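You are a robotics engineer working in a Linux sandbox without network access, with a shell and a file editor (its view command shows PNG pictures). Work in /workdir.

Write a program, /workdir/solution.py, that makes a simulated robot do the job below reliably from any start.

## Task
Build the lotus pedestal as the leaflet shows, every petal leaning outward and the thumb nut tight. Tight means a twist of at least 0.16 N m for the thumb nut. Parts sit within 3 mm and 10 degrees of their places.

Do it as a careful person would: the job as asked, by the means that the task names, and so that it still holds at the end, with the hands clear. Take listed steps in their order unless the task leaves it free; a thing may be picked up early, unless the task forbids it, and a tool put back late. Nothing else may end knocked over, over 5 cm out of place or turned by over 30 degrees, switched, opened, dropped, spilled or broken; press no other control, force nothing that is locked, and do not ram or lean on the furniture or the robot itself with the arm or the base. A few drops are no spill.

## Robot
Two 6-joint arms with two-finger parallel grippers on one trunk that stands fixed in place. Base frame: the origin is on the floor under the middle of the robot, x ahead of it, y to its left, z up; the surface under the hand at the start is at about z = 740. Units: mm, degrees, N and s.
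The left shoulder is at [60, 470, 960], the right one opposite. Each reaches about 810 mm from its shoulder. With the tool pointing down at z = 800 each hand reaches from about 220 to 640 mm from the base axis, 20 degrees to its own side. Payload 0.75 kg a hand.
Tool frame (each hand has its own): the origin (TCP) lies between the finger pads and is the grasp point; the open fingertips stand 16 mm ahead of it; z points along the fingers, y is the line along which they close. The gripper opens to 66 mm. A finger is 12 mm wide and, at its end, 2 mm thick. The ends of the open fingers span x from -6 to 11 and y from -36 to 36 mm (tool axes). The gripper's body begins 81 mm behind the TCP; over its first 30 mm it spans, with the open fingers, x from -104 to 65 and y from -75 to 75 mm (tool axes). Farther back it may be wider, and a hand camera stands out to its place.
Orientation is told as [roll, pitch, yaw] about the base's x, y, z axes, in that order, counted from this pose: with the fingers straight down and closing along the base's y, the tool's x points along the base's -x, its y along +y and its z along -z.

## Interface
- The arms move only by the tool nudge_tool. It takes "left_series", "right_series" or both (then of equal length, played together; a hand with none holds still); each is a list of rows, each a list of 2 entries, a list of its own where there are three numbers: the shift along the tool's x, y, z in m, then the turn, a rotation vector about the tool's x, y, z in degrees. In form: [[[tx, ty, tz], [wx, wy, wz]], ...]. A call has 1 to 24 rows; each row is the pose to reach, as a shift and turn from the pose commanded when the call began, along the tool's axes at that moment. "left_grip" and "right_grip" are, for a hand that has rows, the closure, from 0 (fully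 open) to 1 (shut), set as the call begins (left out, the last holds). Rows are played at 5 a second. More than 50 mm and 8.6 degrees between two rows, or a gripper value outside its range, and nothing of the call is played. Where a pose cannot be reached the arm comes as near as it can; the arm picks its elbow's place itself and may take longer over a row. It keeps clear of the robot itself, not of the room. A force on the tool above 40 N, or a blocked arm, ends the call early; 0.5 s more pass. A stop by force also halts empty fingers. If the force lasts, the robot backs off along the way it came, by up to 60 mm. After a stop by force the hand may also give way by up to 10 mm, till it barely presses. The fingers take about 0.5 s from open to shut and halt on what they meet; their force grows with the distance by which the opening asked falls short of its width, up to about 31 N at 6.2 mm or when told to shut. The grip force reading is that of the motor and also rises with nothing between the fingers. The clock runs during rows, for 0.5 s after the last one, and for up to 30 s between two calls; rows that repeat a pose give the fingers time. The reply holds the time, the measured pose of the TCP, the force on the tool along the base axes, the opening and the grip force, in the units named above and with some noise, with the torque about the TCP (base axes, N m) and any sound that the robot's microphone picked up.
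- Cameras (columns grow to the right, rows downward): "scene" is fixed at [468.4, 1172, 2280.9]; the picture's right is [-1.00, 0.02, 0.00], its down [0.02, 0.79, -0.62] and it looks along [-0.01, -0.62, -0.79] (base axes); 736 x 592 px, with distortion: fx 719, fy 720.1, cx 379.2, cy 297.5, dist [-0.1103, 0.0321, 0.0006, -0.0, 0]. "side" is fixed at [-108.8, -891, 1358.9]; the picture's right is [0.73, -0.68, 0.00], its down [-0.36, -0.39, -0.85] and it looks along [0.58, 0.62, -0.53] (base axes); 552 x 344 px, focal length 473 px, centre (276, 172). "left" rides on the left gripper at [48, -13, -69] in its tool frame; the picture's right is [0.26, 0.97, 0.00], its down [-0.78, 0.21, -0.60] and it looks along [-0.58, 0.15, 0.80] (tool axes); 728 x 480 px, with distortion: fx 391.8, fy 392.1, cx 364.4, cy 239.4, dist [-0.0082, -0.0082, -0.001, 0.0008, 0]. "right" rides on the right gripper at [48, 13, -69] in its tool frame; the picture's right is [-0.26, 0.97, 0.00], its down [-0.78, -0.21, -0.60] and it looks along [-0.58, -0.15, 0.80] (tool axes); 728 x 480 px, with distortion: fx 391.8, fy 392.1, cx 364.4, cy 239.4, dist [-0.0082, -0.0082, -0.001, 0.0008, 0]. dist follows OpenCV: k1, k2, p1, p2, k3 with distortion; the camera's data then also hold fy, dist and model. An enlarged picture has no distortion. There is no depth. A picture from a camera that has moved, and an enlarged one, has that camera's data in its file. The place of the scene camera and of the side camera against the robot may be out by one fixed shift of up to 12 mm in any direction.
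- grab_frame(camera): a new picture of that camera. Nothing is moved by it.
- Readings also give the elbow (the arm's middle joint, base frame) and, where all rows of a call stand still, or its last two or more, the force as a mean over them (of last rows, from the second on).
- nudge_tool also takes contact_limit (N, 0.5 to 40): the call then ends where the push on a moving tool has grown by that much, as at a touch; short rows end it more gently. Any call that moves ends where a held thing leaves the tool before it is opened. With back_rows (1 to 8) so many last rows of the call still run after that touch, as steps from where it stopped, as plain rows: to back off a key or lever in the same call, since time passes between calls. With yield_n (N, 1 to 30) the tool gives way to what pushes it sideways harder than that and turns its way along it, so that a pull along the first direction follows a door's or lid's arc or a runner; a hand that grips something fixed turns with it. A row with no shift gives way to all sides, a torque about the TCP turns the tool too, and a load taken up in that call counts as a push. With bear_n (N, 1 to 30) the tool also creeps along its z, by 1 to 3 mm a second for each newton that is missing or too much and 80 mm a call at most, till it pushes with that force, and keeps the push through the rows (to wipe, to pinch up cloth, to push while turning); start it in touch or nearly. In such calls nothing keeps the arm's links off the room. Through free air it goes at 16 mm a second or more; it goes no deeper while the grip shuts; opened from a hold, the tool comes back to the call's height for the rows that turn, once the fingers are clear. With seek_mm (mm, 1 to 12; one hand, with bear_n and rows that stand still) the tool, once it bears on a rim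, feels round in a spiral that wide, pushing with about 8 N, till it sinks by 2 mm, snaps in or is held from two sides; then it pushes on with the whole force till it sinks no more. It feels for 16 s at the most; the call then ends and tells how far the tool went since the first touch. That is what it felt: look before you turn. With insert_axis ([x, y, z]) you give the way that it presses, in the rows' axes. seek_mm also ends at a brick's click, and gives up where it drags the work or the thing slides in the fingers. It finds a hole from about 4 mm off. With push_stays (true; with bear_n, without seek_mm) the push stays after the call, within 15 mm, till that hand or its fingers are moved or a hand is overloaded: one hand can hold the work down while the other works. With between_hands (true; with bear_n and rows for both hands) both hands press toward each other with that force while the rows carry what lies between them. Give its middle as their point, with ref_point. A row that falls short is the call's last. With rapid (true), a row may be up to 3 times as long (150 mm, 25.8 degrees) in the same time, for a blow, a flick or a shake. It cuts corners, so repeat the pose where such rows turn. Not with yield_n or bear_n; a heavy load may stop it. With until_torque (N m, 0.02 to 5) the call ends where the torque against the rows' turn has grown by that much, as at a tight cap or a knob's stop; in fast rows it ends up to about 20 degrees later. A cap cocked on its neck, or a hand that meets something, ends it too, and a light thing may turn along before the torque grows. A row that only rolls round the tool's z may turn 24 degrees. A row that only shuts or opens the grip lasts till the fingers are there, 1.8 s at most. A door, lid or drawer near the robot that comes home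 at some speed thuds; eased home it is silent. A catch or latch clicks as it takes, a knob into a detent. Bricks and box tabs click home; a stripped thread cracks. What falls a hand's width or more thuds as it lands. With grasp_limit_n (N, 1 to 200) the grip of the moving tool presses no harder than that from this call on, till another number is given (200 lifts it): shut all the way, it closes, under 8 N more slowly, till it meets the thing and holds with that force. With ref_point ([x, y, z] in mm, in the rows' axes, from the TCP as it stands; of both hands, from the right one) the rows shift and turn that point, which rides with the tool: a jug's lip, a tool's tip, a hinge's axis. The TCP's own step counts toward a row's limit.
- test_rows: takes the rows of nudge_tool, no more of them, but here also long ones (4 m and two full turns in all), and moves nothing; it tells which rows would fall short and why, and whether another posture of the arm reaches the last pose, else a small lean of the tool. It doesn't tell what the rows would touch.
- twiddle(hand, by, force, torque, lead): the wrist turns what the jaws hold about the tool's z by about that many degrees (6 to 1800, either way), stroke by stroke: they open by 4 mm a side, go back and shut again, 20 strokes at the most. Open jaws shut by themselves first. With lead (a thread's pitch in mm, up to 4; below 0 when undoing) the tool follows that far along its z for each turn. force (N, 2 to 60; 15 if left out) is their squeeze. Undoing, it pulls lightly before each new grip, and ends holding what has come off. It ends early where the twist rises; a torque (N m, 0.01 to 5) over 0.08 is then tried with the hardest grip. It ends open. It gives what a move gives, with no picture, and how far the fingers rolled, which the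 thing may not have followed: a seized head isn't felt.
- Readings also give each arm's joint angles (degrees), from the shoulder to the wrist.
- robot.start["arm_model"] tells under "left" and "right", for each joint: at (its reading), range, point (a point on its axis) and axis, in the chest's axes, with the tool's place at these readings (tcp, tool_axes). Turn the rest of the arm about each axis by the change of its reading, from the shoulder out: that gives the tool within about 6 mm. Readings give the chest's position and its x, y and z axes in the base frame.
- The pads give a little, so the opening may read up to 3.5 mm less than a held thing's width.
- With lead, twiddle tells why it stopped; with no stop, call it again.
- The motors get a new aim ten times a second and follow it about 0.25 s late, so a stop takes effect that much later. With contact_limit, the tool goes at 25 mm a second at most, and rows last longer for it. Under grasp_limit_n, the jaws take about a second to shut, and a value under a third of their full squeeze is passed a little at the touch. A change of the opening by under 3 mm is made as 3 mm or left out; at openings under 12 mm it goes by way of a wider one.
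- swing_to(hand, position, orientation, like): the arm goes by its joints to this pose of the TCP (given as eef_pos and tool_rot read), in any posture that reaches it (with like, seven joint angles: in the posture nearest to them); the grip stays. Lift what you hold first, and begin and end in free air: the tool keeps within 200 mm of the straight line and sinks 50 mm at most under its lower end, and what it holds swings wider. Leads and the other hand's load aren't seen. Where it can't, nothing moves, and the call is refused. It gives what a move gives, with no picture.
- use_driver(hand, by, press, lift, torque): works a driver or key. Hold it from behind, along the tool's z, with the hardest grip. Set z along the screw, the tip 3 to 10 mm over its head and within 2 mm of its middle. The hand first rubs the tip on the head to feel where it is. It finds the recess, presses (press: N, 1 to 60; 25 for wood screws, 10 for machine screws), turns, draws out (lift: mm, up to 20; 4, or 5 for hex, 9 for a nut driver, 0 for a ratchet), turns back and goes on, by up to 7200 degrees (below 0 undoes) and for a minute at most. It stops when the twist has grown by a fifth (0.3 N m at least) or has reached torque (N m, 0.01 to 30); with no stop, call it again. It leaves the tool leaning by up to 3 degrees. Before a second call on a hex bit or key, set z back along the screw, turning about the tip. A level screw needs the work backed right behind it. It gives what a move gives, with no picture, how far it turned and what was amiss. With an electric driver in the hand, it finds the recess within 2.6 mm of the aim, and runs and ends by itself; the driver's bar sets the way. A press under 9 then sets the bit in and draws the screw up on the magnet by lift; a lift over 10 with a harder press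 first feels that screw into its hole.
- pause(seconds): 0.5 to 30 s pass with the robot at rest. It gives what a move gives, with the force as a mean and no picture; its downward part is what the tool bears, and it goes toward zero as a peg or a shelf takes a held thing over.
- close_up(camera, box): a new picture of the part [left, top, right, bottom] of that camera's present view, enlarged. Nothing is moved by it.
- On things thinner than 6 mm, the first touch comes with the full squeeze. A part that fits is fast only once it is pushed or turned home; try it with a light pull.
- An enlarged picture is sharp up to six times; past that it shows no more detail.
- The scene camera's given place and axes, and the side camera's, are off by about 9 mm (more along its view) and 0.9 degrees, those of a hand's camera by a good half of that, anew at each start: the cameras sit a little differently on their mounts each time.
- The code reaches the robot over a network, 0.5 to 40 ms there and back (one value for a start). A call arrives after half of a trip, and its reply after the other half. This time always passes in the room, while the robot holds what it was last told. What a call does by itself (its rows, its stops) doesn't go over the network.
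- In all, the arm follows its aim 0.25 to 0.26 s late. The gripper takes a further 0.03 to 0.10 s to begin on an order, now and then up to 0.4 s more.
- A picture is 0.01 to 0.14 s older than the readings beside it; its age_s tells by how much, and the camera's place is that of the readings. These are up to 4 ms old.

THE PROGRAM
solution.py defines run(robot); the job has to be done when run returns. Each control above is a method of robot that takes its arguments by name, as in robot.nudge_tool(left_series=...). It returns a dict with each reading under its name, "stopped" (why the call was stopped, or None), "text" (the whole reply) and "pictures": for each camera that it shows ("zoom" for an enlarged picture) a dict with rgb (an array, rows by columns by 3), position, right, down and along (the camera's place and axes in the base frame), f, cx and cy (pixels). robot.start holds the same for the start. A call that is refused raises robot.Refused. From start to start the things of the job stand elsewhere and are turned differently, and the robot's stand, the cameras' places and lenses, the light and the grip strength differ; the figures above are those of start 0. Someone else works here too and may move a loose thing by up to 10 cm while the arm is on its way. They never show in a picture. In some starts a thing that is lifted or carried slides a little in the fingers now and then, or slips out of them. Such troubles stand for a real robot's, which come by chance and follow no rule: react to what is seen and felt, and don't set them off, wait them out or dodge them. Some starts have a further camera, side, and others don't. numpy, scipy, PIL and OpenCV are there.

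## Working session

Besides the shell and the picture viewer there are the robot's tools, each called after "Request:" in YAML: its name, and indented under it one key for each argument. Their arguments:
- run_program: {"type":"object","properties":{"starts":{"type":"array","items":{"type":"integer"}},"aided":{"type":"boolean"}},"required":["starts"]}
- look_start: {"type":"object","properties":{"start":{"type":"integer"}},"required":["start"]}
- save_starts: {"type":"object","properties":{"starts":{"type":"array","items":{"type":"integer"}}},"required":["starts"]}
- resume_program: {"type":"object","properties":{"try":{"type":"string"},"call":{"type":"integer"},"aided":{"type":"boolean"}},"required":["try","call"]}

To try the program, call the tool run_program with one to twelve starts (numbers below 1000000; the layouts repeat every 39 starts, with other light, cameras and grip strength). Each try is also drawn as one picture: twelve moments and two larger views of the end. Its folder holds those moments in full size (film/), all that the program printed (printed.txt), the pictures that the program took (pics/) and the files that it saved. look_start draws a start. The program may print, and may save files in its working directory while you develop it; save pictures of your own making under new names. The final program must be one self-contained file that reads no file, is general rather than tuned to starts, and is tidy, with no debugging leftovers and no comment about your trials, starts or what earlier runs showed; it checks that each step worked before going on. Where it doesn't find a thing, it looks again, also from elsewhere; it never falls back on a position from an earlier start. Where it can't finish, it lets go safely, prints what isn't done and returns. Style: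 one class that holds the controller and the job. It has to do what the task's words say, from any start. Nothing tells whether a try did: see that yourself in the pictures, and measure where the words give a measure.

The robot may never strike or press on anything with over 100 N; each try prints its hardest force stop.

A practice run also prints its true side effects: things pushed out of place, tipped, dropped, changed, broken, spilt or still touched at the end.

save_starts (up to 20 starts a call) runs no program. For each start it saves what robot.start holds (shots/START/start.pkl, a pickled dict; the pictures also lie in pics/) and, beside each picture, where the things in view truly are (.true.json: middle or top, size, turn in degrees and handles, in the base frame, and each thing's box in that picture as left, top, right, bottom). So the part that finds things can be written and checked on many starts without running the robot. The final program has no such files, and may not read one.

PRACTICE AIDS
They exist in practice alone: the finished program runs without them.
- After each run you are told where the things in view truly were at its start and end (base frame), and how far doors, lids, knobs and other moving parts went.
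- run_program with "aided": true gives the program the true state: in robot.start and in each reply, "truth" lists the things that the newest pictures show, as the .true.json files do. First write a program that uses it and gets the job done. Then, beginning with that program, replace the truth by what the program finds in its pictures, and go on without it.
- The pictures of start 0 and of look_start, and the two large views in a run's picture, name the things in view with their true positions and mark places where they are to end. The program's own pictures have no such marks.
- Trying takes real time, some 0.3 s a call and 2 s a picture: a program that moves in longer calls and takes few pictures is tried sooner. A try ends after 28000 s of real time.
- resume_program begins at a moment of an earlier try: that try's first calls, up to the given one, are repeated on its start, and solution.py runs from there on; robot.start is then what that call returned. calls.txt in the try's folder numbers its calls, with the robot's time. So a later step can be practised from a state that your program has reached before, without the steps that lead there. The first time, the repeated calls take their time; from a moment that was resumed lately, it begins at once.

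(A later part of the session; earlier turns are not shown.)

```bash
cd /workdir; cat src/h_find.py src/i_handle.py
```

```text
    # ------------------------------------------------------------ finding things
    # A thing's seat is its pose on the base once it is built in, and None until then.

    def shapes(self, spare=()):
        return [(thing.kind.shape, thing.pose) for thing in self.things if not is_one_of(thing, spare)]

    def all_of(self, *kinds):
        return [thing for thing in self.things if is_one_of(thing.kind, kinds)]

    def built(self, *kinds):
        return [thing for thing in (self.all_of(*kinds) if kinds else self.things) if thing.seat is not None]

    def missing(self, kinds):
        held = [arm.load.kind for arm in self.arms.values() if arm.load]
        return [kind for kind in kinds if len(self.all_of(kind)) + is_one_of(kind, held) < kind.count]

    def forget(self, thing):
        self.things = [other for other in self.things if other is not thing]

    def add(self, found, seat=None):
        if found:
            self.things.append(Record(kind=found.kind, pose=found.pose, seat=seat, failures=0))
        return found and self.things[-1]

    def possible(self, found):
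        """Whether a thing could lie so: on something, and not inside another."""
        body = found.kind.solid, found.pose
        known = [(thing.kind.solid, thing.pose) for thing in self.things] + self.fixtures[:1]
        return (-7 < self.clearance([body], known, 9) < 8
                and all(norm(middle_of(found) - middle_of(other)) > 12 for other in self.things))

    def views_of(self, point, views, most=3):
        """Those views that show a point, the ones that have it nearest to their free middle first."""
        leaflets = [(LEAFLET.shape, thing.pose) for thing in self.all_of(LEAFLET)]
        clear = [view for view in views if inside(view, project(view, point), 15)
                 and not hidden(view, point[None], view.covers + leaflets)[0]]
        return sorted(clear, key=lambda view: norm(project(view, point) - view.size * [0.5, 0.3]))[:most]

    def unexplained(self, view):
        """How densely a view shows unknown things on the table about each place, at a quarter of its size."""
        pixels = np.dstack(np.meshgrid(np.arange(0, view.size[0], 4), np.arange(0, view.size[1], 4)))
        colours, points = view.smooth[::4, ::4], on_level(view, pixels, TABLE)
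        local = carry(inverse(self.table), points)
        odd = (local[..., 0] > 4 - self.table_size[0]) & (np.abs(local[..., 1]) < self.table_size[1] / 2 - 12)
        odd &= (local[..., 0] < -4) & (not_green(colours) > 0.5) | (local[..., 0] < 40) & (redness(colours) > 0.9)
        odd &= np.linalg.norm(points - view.pose[:3, 3], axis=2) < 2.2 * (view.pose[2, 3] - TABLE)
        racks = self.all_of(*RACKS)
        odd[odd] = ~hidden(view, points[odd], view.covers + self.shapes(racks))
        pale = odd & (colours[..., 0] < 1.6 * colours[..., 1])
        odd[pale] = ~hidden(view, points[pale], [(rack.kind.shape, rack.pose) for rack in racks])
        scale = view.f / norm(on_level(view, view.middle, TABLE) - view.pose[:3, 3]) / 4
        return cv2.GaussianBlur(odd.astype(np.float32), (0, 0), max(7 * scale, 0.5)), scale

    def explain(self, views, kinds, least):
        """Seeks missing things of these kinds wherever a view is at least that dense with the unknown."""
        for view in views:
            tried = []
            while len(tried) < 14 and self.missing(kinds):
                density, scale = self.unexplained(view)
                for place in tried:
                    cv2.circle(density, place, int(22 * scale), 0, -1)
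                _, most, _, place = cv2.minMaxLoc(density)
                if most < least:
                    break
                tried.append(place)
                pixel = np.array(place) * 4.0
                colours = cv2.getRectSubPix(view.smooth, (int(60 * scale) + 1,) * 2, tuple(pixel))
                likely = [kind for kind in self.missing(kinds) if kind.tint(colours).mean() > 0.12]
                seeing = self.views_of(on_level(view, pixel, TABLE + 8), views)
                if likely and (is_one_of(view, seeing[:2]) or least < 0.5):
                    more = [other for other in seeing if other is not view][:2]
                    self.add(identify([view, *more], pixel, likely, self.shapes(), self.possible))

    def search_racks(self, views, standing):
        """Petals on a rack have nearly its colour, so they are sought by their edges alone."""
        for rack in self.all_of(*RACKS):
            for kind, slot in [(kind, slot) for kind in PETALS for slot in rack.kind.slots] if standing else ():
                pose = rack.pose @ slot @ turn(Y * 4)
                seeing = self.views_of(carry(pose, kind.solid.middle), views)
                taken = any(norm(thing.pose[:3, 3] - pose[:3, 3]) < 12 for thing in self.all_of(*PETALS))
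                if seeing and self.missing([kind]) and not taken:
                    found = fit_across(seeing, kind, pose, [2, 2, 1.5, 3, 3, 3], self.shapes())
                    self.add(found.support > 0.62 and found.share > 0.35 and found)
            seeing = [] if standing else self.views_of(middle_of(rack), views)
            for first, view in enumerate(seeing):
                while self.missing(LOOSE) and self.add(identify(
                        seeing[first:] + seeing[:first], project(view, middle_of(rack)), self.missing(LOOSE),
                        self.shapes(), self.possible, TABLE + rack.kind.height, reach=100)):
                    pass

    def discover(self, views):
        """Finds the things in the views that aren't known yet, the big ones first."""
        self.explain(views, [*RACKS, *LOOSE], 0.995)
        self.search_racks(views, standing=True)
        for least in (0.55, 0.28):
            self.explain(views, [*RACKS, *LOOSE], least)
        self.search_racks(views, standing=False)

    def review(self, views, point, radius):
        """Checks the loose things around a point against fresh views, and finds those that have moved."""
        doubtful = []
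        for thing in self.all_of(*RACKS, *LOOSE):
            seeing = self.views_of(middle_of(thing), views)
            if seeing and thing.seat is None and norm(middle_of(thing) - point) < radius + thing.kind.solid.radius:
                found = fit_across(seeing, thing.kind, thing.pose, slack_of(thing), self.shapes([thing]))
                if found.support > 0.72 and found.share > 0.3:
                    thing.pose = found.pose
                elif found.share > 0.45:
                    doubtful.append((thing, found, seeing[0]))
                    self.forget(thing)
        known = list(self.things)
        self.discover(views)
        for thing, found, view in doubtful:
            new = [other for other in self.all_of(thing.kind) if not is_one_of(other, known)
                   and norm(middle_of(other) - middle_of(thing)) < 25]
            colours = cv2.getRectSubPix(view.smooth, (21, 21), tuple(project(view, middle_of(thing))))
            if new:
                new[0].failures = thing.failures
            elif self.missing([thing.kind]) and (found.support > 0.55 or greenness(colours).mean() < 0.3
                                                 and not is_one_of(thing.kind, LOOSE)):
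                self.things.append(thing)

    def map_room(self, views):
        """Finds the table's top, the wall behind it and the leaflet."""
        (along, across), yaw = outline_of_table(views)
        self.table = upright(about_z(yaw) @ [along[1], across.mean(), TABLE], yaw)
        self.table_size = along[1] - along[0], across[1] - across[0]
        self.fixtures = [(WALL_SOLID, self.table), (PLATFORM_SOLID, np.eye(4))]
        guess = self.table @ shift(X * -200)
        guesses = [(LEAFLET, guess @ turn(Z * angle), ON_A_LEVEL) for angle in range(-9, 10, 3)]
        near = sorted(views, key=lambda view: -edge_points(view, LEAFLET.shape, guess).length)[:4]
        found = [best_match(near[k:] + near[:k], guesses, 70, self.shapes(), tried=2) for k in range(len(near))]
        self.add(max(found, key=lambda match: match.support if match else 0))

    def survey(self, arm, swerve=0.0):
        """Pictures that cover the arm's half of the table; swerve shifts them all a little."""
        self.park(self.other(arm))
        views = []
        for x, y, rise, roll in ((580, 130, 88, -30), (580, 580, 88, -30), (380, 570, 88, 170), (480, 480, 88, 150),
                                 (630, 380, 70, -150), (330, 330, 88, 150), (280, 180, 88, 150)):
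            target = np.array([x + swerve, (y - swerve) * arm.side, TABLE])
            poses = (self.looking_pose(arm, target, self.azimuth_of(arm, target), rise - less, 380 - abs(swerve),
                                       roll * arm.side, 150) for less in (0, 7, 14, 22, 30))
            if any(self.travel(arm, pose, width=None if arm.load else 66) for pose in poses):
                views.append(self.look(arm))
        return views

    def search_for(self, kind):
        """Looks the table over for a part that isn't where it was, from new places each time."""
        self.searches += 1
        for side in (kind.side, -kind.side):
            if len(self.all_of(kind)) == len(self.built(kind)):
                self.review(self.survey(self.arms[side], 45 * np.sin(2.4 * self.searches)), self.base.pose[:3, 3], 1000)
        need(len(self.all_of(kind)) > len(self.built(kind)), f"no {kind.name} is to be seen")

    # ------------------------------------------------------------ picking up and laying down

    def inspect(self, arm, thing):
        """Looks at a loose thing and its neighbours from near by; the thing as it is now."""
        middle, views = middle_of(thing), []
        toward = self.azimuth_of(arm, middle)
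        wishes = [((75 - rise) / 30 + abs(aside) / 100 + distance / 150, toward + aside, rise, distance)
                  for rise in (75, 62, 50, 40) for aside in (0, 40, -40) for distance in (190, 240, 300)]
        points = carry(thing.pose, thing.kind.solid.dots[::6])
        views.append(need(self.look_at(arm, points, wishes, [thing]), f"can't get a look at the {thing.kind.name}"))
        self.review(views, middle, 70)
        if thing.failures or not (is_one_of(thing, self.things) and lies_level(thing)):
            first = unit(views[0].pose[:3, 3] - middle)
            wishes = [(abs(angle_between(first, heading(toward + aside, rise)) - 40) / 10 + distance / 150,
                       toward + aside, rise, distance) for rise in (85, 70, 55, 40) for aside in range(-90, 91, 30)
                      for distance in (190, 250)]
            views += filter(None, [self.look_at(arm, points, wishes, [thing])])
            thing = self.identify_afresh(thing, views)
        near = [other for other in self.all_of(thing.kind) if other.seat is None and norm(middle_of(other) - middle) < 40]
        return min(need(near, f"the {thing.kind.name} isn't where it was"), key=lambda t: norm(middle_of(t) - middle))

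    def identify_afresh(self, thing, views):
        """Weighs what is known of a thing against a new search for it in the views."""
        near = [other for other in self.all_of(thing.kind)
                if other.seat is None and norm(middle_of(other) - middle_of(thing)) < 30]
        if near:
            thing = min(near, key=lambda other: norm(middle_of(other) - middle_of(thing)))
            self.forget(thing)
        found = [identify(order, project(order[0], middle_of(thing)), [thing.kind], self.shapes(), self.possible)
                 for order in (views, views[::-1])[:len(views)]]
        kept = fit_across(views, thing.kind, thing.pose, [4, 4, 4, 7, 7, 7], self.shapes())
        best = max(filter(None, [kept, *found]), key=lambda match: match.support + 0.02 * lies_level(match))
        if best.support > 0.55 and self.missing([thing.kind]):
            thing.pose = best.pose
            self.things.append(thing)
        self.discover(views)
        return thing

    def clear_grasps(self, arm, thing, grasps, most=400):
        """Those grasps of a thing for which there is reach and room, about the cheapest first."""
        others, body = self.obstacles(arm, [thing]), [(thing.kind.solid, thing.pose)]
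        others = [other for other in others if gap_between(other, body[0], 420) < 420 or other[0] is WALL_SOLID]
        for grasp in grasps:
            grasp.pose, grasp.opening = thing.pose @ inverse(grasp.hold), min(grasp.width + 2 * grasp.spare, 66)
        for grasp in self.ranked(arm, grasps)[:most]:
            poses = [grasp.pose @ shift(-Z * back) for back in (0, 12, 26)]
            grasp.room = self.room_for(arm, poses, grasp.opening, others)
            if grasp.room > 0.5 and self.room_for(arm, [grasp.pose @ shift(-Z * STAND_OFF)], 66, others + body) > 3:
                grasp.cost += (1 - grasp.room / 10) ** 2 * 1.5
                yield grasp

    def take(self, arm, thing, grasp):
        """Looks once more from close by, grips the thing and lifts it clear."""
        kind, name = thing.kind, thing.kind.name
        need(self.travel(arm, grasp.pose @ shift(-Z * STAND_OFF), width=66), f"no way to the {name}")
        view = self.look(arm, corners_of(kind, thing.pose), 12)
        found = fit_across([view], kind, thing.pose, slack_of(thing), self.shapes([thing]))
        if found.share > 0.25:
            need(found.support > 0.5, f"the {name} isn't where it was")
            thing.pose = found.pose
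        pose = thing.pose @ inverse(grasp.hold)
        need(self.glide(arm, pose @ shift(-Z * 13), width=grasp.opening), f"can't reach the {name}")
        self.settle(arm, pose @ shift(-Z * 13), tolerance=1.3, tries=2)
        self.glide(arm, pose, 9, free=False)
        self.settle(arm, pose, tolerance=1.2, tries=1)
        if not -5.5 < self.grip(arm, 0) - grasp.width < 3 or arm.width < 0.4 * grasp.width:
            self.let_go(arm, grasp.opening)
            need(False, f"the grip on the {name} failed")
        self.forget(thing)
        arm.load = Record(kind=kind, hold=grasp.hold, width=arm.width, by_faces=grasp.by_faces)
        self.draw_back(arm, [Z * 16, Z * 50], [Z * 16, Z * 25 - pose[:3, 2] * 40], [-pose[:3, 2] * 50])
        need(arm.load, f"the {name} slipped")
        if not grasp.by_faces:
            self.measure_load(arm, [self.look(arm, corners_of(kind, self.tool(arm) @ arm.load.hold))], [3, 3, 3, 6, 6, 6])

    def draw_back(self, arm, *ways, width=None):
        """Moves the tool away by the first of the ways, each a list of shifts, that is in reach."""
        here = self.tool(arm)
        for way in ways:
            poses = [here] + [shift(step) @ here for step in way]
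            lines = [self.line(arm, a, b) for a, b in zip(poses, poses[1:])]
            if all(lines):
                return self.follow({arm.side: sum(lines, [])}, 18, False, width=width)
        return False

    def let_go(self, arm, opening, way=None):
        """Opens the jaws and draws the hand back, along the fingers unless told otherwise."""
        arm.load = None
        self.grip(arm, opening)
        way = -self.tool(arm)[:3, 2] if way is None else way
        self.draw_back(arm, [way * 55], [way * 25, way * 35 + 30 * Z], [way * 25])

    def measure_load(self, arm, views, slack):
        """Learns from the views how the part sits in the jaws; tells how well they bear it out."""
        load = need(arm.load, "a part slipped from the jaws")
        expected, shapes = self.tool(arm) @ load.hold, self.shapes()
        found = fit_across(views, load.kind, expected, slack, shapes)
        if found.support < 0.7:
            pivot = self.tool(arm) @ shift(TIP)
            steps = [turn(axis * angle) for axis in (X, Y) for angle in (-28, -13, 13, 28)] + [shift(Z * 7), shift(Z * 14)]
            guesses = [(load.kind, pivot @ step @ inverse(pivot) @ expected, [5, 5, 5, 9, 9, 9]) for step in steps]
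            found = max(found, best_match(views, guesses, 8, shapes, tried=10) or found, key=lambda match: match.support - 0.06 * (match is not found))
        if found.support > 0.5:
            load.hold = inverse(self.tool(arm)) @ found.pose
        return found.support

    def free_places(self, arm, radius):
        """Places on the table that are easy to reach, as (cost, point); open ones cost less."""
        places = np.array([[x, y * arm.side, TABLE + 6] for x in range(300, 660, 20) for y in range(150, 640, 20)])
        room = np.min([distances(*body, places) for body in self.obstacles()], axis=0) - radius
        edge = carry(inverse(self.table), places)[:, 0] + self.table_size[0] - radius
        span = np.linalg.norm((places - shoulder_of(arm.side))[:, :2], axis=1)
        costs = np.clip(1 - room / 50, 0, 9) ** 2 * 3 + np.clip(1 - edge / 70, 0, 9) ** 2 * 3 + ((span - 440) / 130) ** 2
        return [(costs[k], places[k]) for k in np.argsort(costs) if room[k] > 4 and edge[k] > 0]

    def lay_down(self, arm):
        """Puts what the hand holds on a free place, as near to its usual attitude as the hold allows."""
        load = arm.load
        kind, obstacles = load.kind, self.obstacles(arm)
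        usual = usual_attitudes(kind)[0]
        tool = usual @ inverse(load.hold)
        steepness = angle_between(tool[:3, 2], -Z)
        axis = unit(cross(tool[:3, 2], -Z) + 1e-6 * X)
        for extra, lean in enumerate([0] + [steepness - most for most in (50, 35, 15) if most < steepness]):
            attitude = rested(kind, turn(axis * lean) @ usual, TABLE + 1)
            attitude = shift(-carry(attitude, kind.solid.middle) * [1, 1, 0]) @ attitude
            options = [Record(cost=cost, part=upright(place * [1, 1, 0], yaw) @ attitude)
                       for cost, place in self.free_places(arm, kind.solid.radius)[:60:3] for yaw in range(0, 360, 20)]
            for option in options:
                option.pose = option.part @ inverse(load.hold)
            for option in self.ranked(arm, options)[:60]:
                for height in (0, 2, 5):
                    pose = shift(Z * height) @ option.pose
                    if (self.room_for(arm, [pose], min(load.width + 16, 66), obstacles) > 3
                            and self.travel(arm, shift(Z * 35) @ pose)):
                        need(arm.load, f"the {kind.name} slipped")
                        self.glide(arm, pose, 12, free=False)
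                        self.let_go(arm, load.width + 16)
                        return self.add(Record(kind=kind, pose=option.part))
        need(False, f"there is no place to lay the {kind.name} down")

    def drag(self, arm, thing):
        """Draws a thing that can't be gripped along the wall and out from it, under the fingertips."""
        kind, obstacles = thing.kind, self.obstacles(arm, [thing])
        spot = carry(thing.pose @ kind.blade, [1, 0, -2]) if is_one_of(kind, PETALS) else middle_of(thing)
        if not is_one_of(kind, PETALS):
            spot[2] = corners_of(kind, thing.pose)[:, 2].max()
        outward, along = -self.table[:3, 0], self.table[:3, 1] * arm.side

        def gap_at(way):
            return self.clearance([(kind.solid, shift(way) @ thing.pose)], obstacles, 25, table=False)

        def awkwardness(first, second):
            end = spot + first + second
            depth = -carry(inverse(self.table), end)[0]
            span = norm((end - shoulder_of(arm.side))[:2])
            return (max(span - 560, 0) / 25 + max(105 - depth, 0) / 18 + max(depth + 70 - self.table_size[0], 0) / 10
                    + (25 - gap_at(first + second)) / 10 + norm(first) / 150 + norm(second) / 150)

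        ways = [(along * a + outward * drift, outward * b) for a in range(-100, 301, 20) for b in range(0, 161, 20)
                for drift in (0, 10, -10, 22, -22)[:5 if a else 1] if abs(a) + b > 30]
        least = min(gap_at(np.zeros(3)), 0) - 4
        toward = self.azimuth_of(arm, spot)
        for first, second in sorted(ways, key=lambda way: awkwardness(*way))[:250]:
            path = [*np.linspace(0 * first, first, 2 + int(norm(first) / 15)),
                    *np.linspace(first, first + second, 2 + int(norm(second) / 15))]
            if any(gap_at(way) < least for way in path):
                continue
            options = [Record(cost=(tilt / 40) ** 2 + abs(aside) / 60,
                              pose=shift(spot) @ inverse(hub_hold((0, 0), toward + aside, tilt, flip))
                              @ shift(Z * 0.0))
                       for tilt in (0, 15, 25, 35, 45, 55) for aside in (0, 20, -20, 40, -40) for flip in (0, 180)]
            for option in self.ranked(arm, options):
                poses = [shift(way) @ option.pose for way in path]
                if (self.room_for(arm, poses + [option.pose @ shift(-Z * 40)], 0, obstacles) > 1
                        and self.reach(arm, shift(-Z * 8) @ option.pose) is not None):
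                    need(self.travel(arm, shift(Z * 12) @ option.pose @ shift(-Z * 25), width=0), f"no way to the {kind.name}")
                    self.glide(arm, shift(Z * 8) @ option.pose)
                    self.settle(arm, shift(Z * 8) @ option.pose, tolerance=1.5, tries=2)
                    pressed = [self.reach(arm, shift(-Z * 7) @ pose) for pose in poses]
                    self.follow({arm.side: pressed[:1]}, 8, False)
                    self.follow({arm.side: [joints for joints in pressed if joints is not None]}, 10, False)
                    self.draw_back(arm, [Z * 20, Z * 55], [Z * 20 - option.pose[:3, 2] * 30])
                    thing.pose = shift(first + second) @ thing.pose
                    return
        need(False, f"the {kind.name} can be neither gripped nor drawn out")
```

```bash
cd /workdir; cat src/j_stack.py src/m_job.py
```

```text
    # ------------------------------------------------------------ the base and its post

    def put_base(self, pose):
        for thing in self.built():
            thing.pose = pose @ thing.seat

    def assembly(self):
        """The base with all that is built onto it, as one kind of thing."""
        return Record(shape=joined([(thing.kind.shape, thing.seat) for thing in self.built()]), tint=None)

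    def watch(self, arm):
        """Takes a free hand to where it has the whole base in view, out of the other's way."""
        toward = self.azimuth_of(arm, self.base.pose[:3, 3])
        wishes = [(abs(aside) / 30 + abs(rise - 38) / 20, toward + aside * arm.side, rise, 370)
                  for aside in (10, -10, 30) for rise in (38, 50)]
        points = carry(self.base.pose, [[0, 0, 60], [0, 0, POST_TOP]])
        return need(self.look_at(arm, points, wishes, self.built(), self.base_frame()), "can't get a look at the base")

    def base_frame(self):
        return carry(self.base.pose, np.vstack([circle(95, 0, 8), circle(60, POST_TOP + 30, 8)]))

    def locate_base(self, arm, view=None):
        """Brings the base's pose up to date from where the arm watches it, and seeks it if it was moved."""
        whole, others = self.assembly(), self.shapes(self.built())
        holder = self.other(arm)
        others += [(holder.load.kind.shape, self.tool(holder) @ holder.load.hold)] if holder.load else []
        view = view or self.look(arm, self.base_frame())
        found = fit_across([view], whole, self.base.pose, [5, 5, 1.5, 0.4, 0.4, 4], others)
        if found.support < 0.62:
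            guesses = [(whole, self.base.pose @ turn(Z * yaw), ON_A_LEVEL) for yaw in range(-180, 180, 6)]
            wide = self.look(arm)
            sought = best_match([wide], guesses if self.built(*PETALS) else guesses[25:35], 130, [], tried=8)
            found = sought if sought and sought.support > found.support + 0.05 else found
            need(found.support > 0.5, "the base isn't to be seen")
            self.put_base(upright([*found.pose[:2, 3], TABLE], bearing(found.pose[:2, 0])))
            self.review([wide], self.base.pose[:3, 3], 60)
        self.put_base(upright([*found.pose[:2, 3], TABLE], bearing(found.pose[:2, 0])))
        return view

    def true_view(self, view, things, others=()):
        """Corrects a view's camera so that it sees built things where they are known to be."""
        whole = Record(shape=joined([(thing.kind.shape, thing.seat) for thing in things]), tint=None)
        middle = shift(carry(self.base.pose, whole.shape.points).mean(0) * [0, 0, 1] - Z * TABLE)
        whole.shape = joined([(whole.shape, inverse(middle))])
        pose = self.base.pose @ middle
        found = fit_across([view], whole, pose, [3, 3, 2.5, 0.5, 0.5, 1.5], [*self.shapes(things), *others])
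        if found.support > 0.5:
            view.pose = pose @ inverse(found.pose) @ view.pose
        return found.support

    def threading(self, arm, kind, hold, width):
        """The best way to lower a part so held over the post, or None."""
        level, obstacles = LEVELS[kind.name], self.obstacles(arm)
        seats = [upright(Z * level, yaw) for yaw in range(0, 360, 60 if kind.period == 60 else 12)]
        options = [Record(cost=0.0, seat=seat, pose=self.base.pose @ shift(Z * (POST_TOP + 14 - level)) @ seat @ inverse(hold))
                   for seat in seats]
        best = None
        for option in self.ranked(arm, options)[:7]:
            seated = self.base.pose @ option.seat @ inverse(hold)
            for option.drop in (0, 6, 12, 20):
                poses = [shift(Z * (option.drop + rise)) @ seated for rise in (0, 15, 35)]
                room = self.room_for(arm, poses, min(width + 10, 66), obstacles)
                if room > 1.5:
                    option.cost += option.drop / 5 + (1 - room / 10) ** 2 + self.strain(arm, self.reach(arm, poses[0]))
                    best = option if best is None or option.cost < best.cost else best
                    break
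        return best

    def plan_hub_grasp(self, arm, thing):
        """The grasp with which a round part is best put on the post; else any, to lay it down better."""
        by_style = {}
        for tilt in (0, 15, 25, 35, 45, 52):
            for flip in (0, 180):
                grasps = [grasp for grasp in hub_grasps(thing.kind, [tilt]) if grasp.style[1] == flip]
                clear = [grasp for _, grasp in zip(range(4), self.clear_grasps(arm, thing, grasps))]
                if clear:
                    by_style[tilt, flip] = min(clear, key=lambda grasp: grasp.cost)
        for (tilt, _), grasp in by_style.items():
            if thing.kind is NUT:
                grasp.cost += tilt
            else:
                way = self.threading(arm, thing.kind, grasp.hold, grasp.width)
                grasp.cost += way.cost + (tilt / 60) ** 2 if way else 20 + tilt / 20
        return min(by_style.values(), key=lambda grasp: grasp.cost, default=None)

    def aim_over_post(self, arm, way, height):
        """Holds the part that high over its seat, where both cameras say that the post is."""
        load, watcher = arm.load, self.other(arm)
        self.locate_base(watcher)
        way = need(self.threading(arm, load.kind, load.hold, load.width) if way is None else way, "the post is out of reach")
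        hover = shift(Z * height) @ self.base.pose @ way.seat
        need(self.travel(arm, hover @ inverse(load.hold)), "no way to the post")
        need(arm.load, f"the {load.kind.name} slipped")
        part = self.tool(arm) @ load.hold
        top = np.vstack([corners_of(load.kind, part), carry(self.base.pose, circle(20, POST_TOP - 60, 6))])
        views = [self.look(watcher, top, 14), self.look(arm, top)]
        seen = [self.true_view(view, self.built(), [(load.kind.shape, part)]) for view in views]
        need(max(seen) > 0.5, "the post isn't where it was")
        need(self.measure_load(arm, views, [3, 3, 3, 4, 4, 4]) > 0.5, f"the {load.kind.name} isn't seen in the jaws")
        return way

    def lower(self, arm, pose, pace, sway):
        """Lowers the tool to the pose, swaying where it is held up; tells how far above it stays."""
        self.glide(arm, shift(-Z * 1.5) @ pose, pace, free=False)
        for radius in sway:
            short = self.tool(arm)[2, 3] - pose[2, 3]
            if short < 2.0 or not arm.load:
                break
            press = shift(Z * max(short - 7, -3)) @ pose
            around = [moved(press, np.r_[heading(angle) * radius, 0, 0, 1.2 * radius * np.sin(np.radians(2 * angle + 40))])
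                      for angle in range(0, 361, 45)] + [press]
            route = [joints for joints in (self.reach(arm, place) for place in around) if joints is not None]
            self.follow({arm.side: route or [self.joints(arm)]}, 2 * radius, False)
            if self.tool(arm)[2, 3] - pose[2, 3] < short - 2:
                self.glide(arm, shift(-Z * 2.5) @ pose, pace, free=False)
        return self.tool(arm)[2, 3] - pose[2, 3]

    def put_on_post(self, arm):
        """Lowers the held round part over the post, down to its seat."""
        load, watcher = arm.load, self.other(arm)
        kind, level = load.kind, LEVELS[load.kind.name]
        self.locate_base(watcher, self.watch(watcher))
        if not self.threading(arm, kind, load.hold, load.width):
            return self.lay_down(arm)
        way = self.aim_over_post(arm, None, POST_TOP + 14 - level)
        seated = self.base.pose @ way.seat @ inverse(load.hold)
        over = shift(Z * (POST_TOP - 8 - level)) @ seated
        self.glide(arm, shift(Z * 12) @ over)
        self.settle(arm, shift(Z * 12) @ over, inverse(inverse(load.hold))[:3, 3])
        short = self.lower(arm, shift(Z * max(168 - level, 0)) @ seated, 9, (1.5, 3))
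        if short < 4 and level + way.drop < 168:
            short = self.lower(arm, shift(Z * way.drop) @ seated, 14, (1.5, 1.5, 2.5))
        if short > 5 and arm.load and self.tool(arm)[2, 3] - seated[2, 3] > 165 - level:
            self.glide(arm, shift(Z * 25) @ over, 14, free=False)
            need(False, f"the {kind.name} doesn't go over the post")
        self.let_go(arm, load.width + 12)
        self.confirm_seated(watcher, kind, way.seat)

    def confirm_seated(self, watcher, kind, seat):
        """Takes a part for built in, if the watching hand sees it on its seat."""
        pose = self.base.pose @ seat
        view = self.look(watcher, self.base_frame())
        thing = self.add(Record(kind=kind, pose=pose), seat)
        self.locate_base(watcher, view)
        self.true_view(view, self.built())
        found = fit_across([view], kind, thing.pose, [1, 1, 5, 1, 1, 3], self.shapes([thing]))
        if found.support < 0.55 or found.pose[2, 3] - pose[2, 3] > 2.5:
            self.forget(thing)
            need(False, f"the {kind.name} isn't on its seat")

    def shift_base(self, arm, target):
        """Lifts the base a little by its post and sets it down at the target; False if the arm can't."""
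        obstacles = self.obstacles(arm, self.built())
        lift = 8 if self.base_can_slide(target, obstacles) else 42
        change = step_between(self.base.pose, target)
        options = [Record(cost=(tilt / 25) ** 2, hold=hub_hold((16, 171), azimuth, tilt, flip))
                   for azimuth in range(30, 390, 60) for tilt in (0, 12, 25, 40) for flip in (0, 180)[:2 if tilt else 1]]
        for option in options:
            option.pose = self.base.pose @ inverse(option.hold)
            end = self.reach(arm, target @ inverse(option.hold))
            option.cost += np.inf if end is None else self.strain(arm, end)
        stack = [(thing.kind.solid, thing.pose) for thing in self.built()]
        for option in self.ranked(arm, options):
            poses = [shift(Z * lift) @ moved(self.base.pose, change * part) @ inverse(option.hold)
                     for part in np.linspace(0, 1, 3 + int(max(norm(change[:3]) / 15, abs(change[5]) / 8)))]
            route = [self.reach(arm, pose) for pose in poses]
            away = unit(Z * 0.3 - option.pose[:3, 2])
            if (option.cost == np.inf or self.room_for(arm, poses, 30, obstacles) < 4
                    or np.abs(np.diff(route, axis=0)).max() > 35
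                    or self.room_for(arm, [shift(away * back) @ option.pose for back in (0, 20, 44)], 34, stack) < 1
                    or not self.travel(arm, shift(away * 44) @ option.pose, width=40)):
                continue
            self.carry_base(arm, option.hold, target, route, away)
            return True
        return False

    def base_can_slide(self, target, obstacles):
        return all(self.clearance([(BASE.solid, shift(Z * 4) @ between(self.base.pose, target, part))], obstacles,
                                  5, table=False) >= 4 for part in np.linspace(0, 1, 9))

    def carry_base(self, arm, hold, target, route, away):
        view = self.look(arm, carry(self.base.pose, np.vstack([circle(45, 110, 6), circle(5, POST_TOP, 6)])))
        camera = view.pose
        need(self.true_view(view, self.built()) > 0.5, "the base isn't where it was")
        error = shift(carry(camera @ inverse(view.pose), carry(self.base.pose, Z * 175)) - carry(self.base.pose, Z * 175))
        grip = error @ self.base.pose @ inverse(hold)
        self.glide(arm, grip, 16, width=34)
        self.settle(arm, grip, tolerance=1.3, tries=2)
        if not 11 < self.grip(arm, 0) < 19.5:
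            self.let_go(arm, 40, away)
            need(False, "the grip on the post failed")
        sag = np.array([0, -1.0, -0.55, 0, 0, 0])
        self.follow({arm.side: [joints + sag for joints in route]}, 12, False)
        self.follow({arm.side: self.line(arm, self.tool(arm), target @ inverse(hold)) or route[-1:]}, 5, False)
        self.put_base(target)
        self.let_go(arm, 36, away)

    def base_place(self):
        """The nearest free place for the base at which the right hand can stand upright over its post."""
        here = self.base.pose[:3, 3]
        places = np.array([here + [x, y, 8] for x in range(-160, 161, 8) for y in range(-240, 241, 8)])
        room = np.min([distances(*body, places) for body in self.obstacles(spare=self.built())], axis=0) - 87
        edge = carry(inverse(self.table), places)[:, 0] + self.table_size[0]
        right, left = (np.linalg.norm((places - shoulder_of(side))[:, :2], axis=1) for side in (-1, 1))
        way = np.linalg.norm((places - here)[:, :2], axis=1)
        costs = ((np.maximum(right - 530, 0) / 14) ** 2 + (np.maximum(left - 630, 0) / 45) ** 2 + (np.maximum(88 - edge, 0) / 12) ** 2
                 + (np.maximum(28 - room, 0) / 14) ** 2 + 99 * (room < 5) * (way > 0) + way / 200 + 0.8 * (way > 0))
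        return places[costs.argmin()] - 8 * Z

    def arrange_base(self, yaw=0.0):
        """Brings the base to a handy place and turns it by yaw, with the right hand if that is free."""
        arm = self.arms[1 if self.arms[-1].load else -1]
        watcher = self.other(arm)
        self.locate_base(*([arm, self.watch(arm)] if watcher.load else [watcher, self.watch(watcher)]))
        place = self.base_place()
        for part in (1, 0.5):
            target = between(self.base.pose, upright(place, bearing(self.base.pose[:2, 0]) + yaw), part)
            if norm(step_between(self.base.pose, target)) < 1 or self.shift_base(arm, target):
                return self.locate_base(*([arm, self.watch(arm)] if watcher.load else [watcher]))
        need(False, "the base can't be moved")

    # ------------------------------------------------------------ the job

    def fetch(self, kind):
        """Picks up the handiest loose part of a kind, or draws it to where it can be picked up."""
        if len(self.all_of(kind)) == len(self.built(kind)):
            self.search_for(kind)

        def nearest_arm(thing):
            return self.arms[1 if middle_of(thing)[1] > -40 * kind.side else -1]

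        def trouble(thing):
            middle = middle_of(thing)
            return (150 * thing.failures + norm((middle - shoulder_of(nearest_arm(thing).side))[:2]) - 4 * middle[2]
                    - 0.5 * abs(middle[1]) + 3 * max(carry(inverse(self.table), middle)[0] + 100, 0))

        thing = min((thing for thing in self.all_of(kind) if thing.seat is None), key=trouble)
        arm = nearest_arm(thing)
        if is_one_of(kind, PETALS):
            standing = angle_between(thing.pose[:3, 2], Z) < 15 and thing.pose[2, 3] > TABLE + 14
            self.face_slot_to(arm if standing else self.other(arm), kind)
        try:
            thing = self.inspect(arm, thing)
            grasp = (self.plan_petal_grasp if is_one_of(kind, PETALS) else self.plan_hub_grasp)(arm, thing)
            if grasp is None:
                self.drag(arm, thing)
            else:
                self.take(arm, thing, grasp)
        finally:
            thing.failures += 1

    def advance(self, kind):
        """Does the next thing that brings a part of this kind toward its seat."""
        arm = next((arm for arm in self.arms.values() if arm.load), None)
        if arm is None:
            self.fetch(kind)
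        elif kind is NUT:
            self.screw_on(arm)
        elif not is_one_of(kind, PETALS):
            self.put_on_post(arm)
        elif arm.load.by_faces:
            self.insert(arm)
        else:
            self.hand_over(arm)

    def fit_all(self, kind):
        """Builds in all parts of a kind, starting anew wherever a step goes wrong."""
        trouble, tries = "it took too many tries", 0
        while len(self.built(kind)) < kind.count:
            done, tries = len(self.built(kind)), tries + 1
            need(tries <= PATIENCE, trouble)
            try:
                self.advance(kind)
            except (RuntimeError, self.robot.Refused) as error:
                trouble = str(error)
            tries *= len(self.built(kind)) == done

    def look_around(self):
        self.calibrate()
        views = self.survey(self.arms[-1]) + self.survey(self.arms[1])
        self.map_room(views)
        self.discover(views)
```

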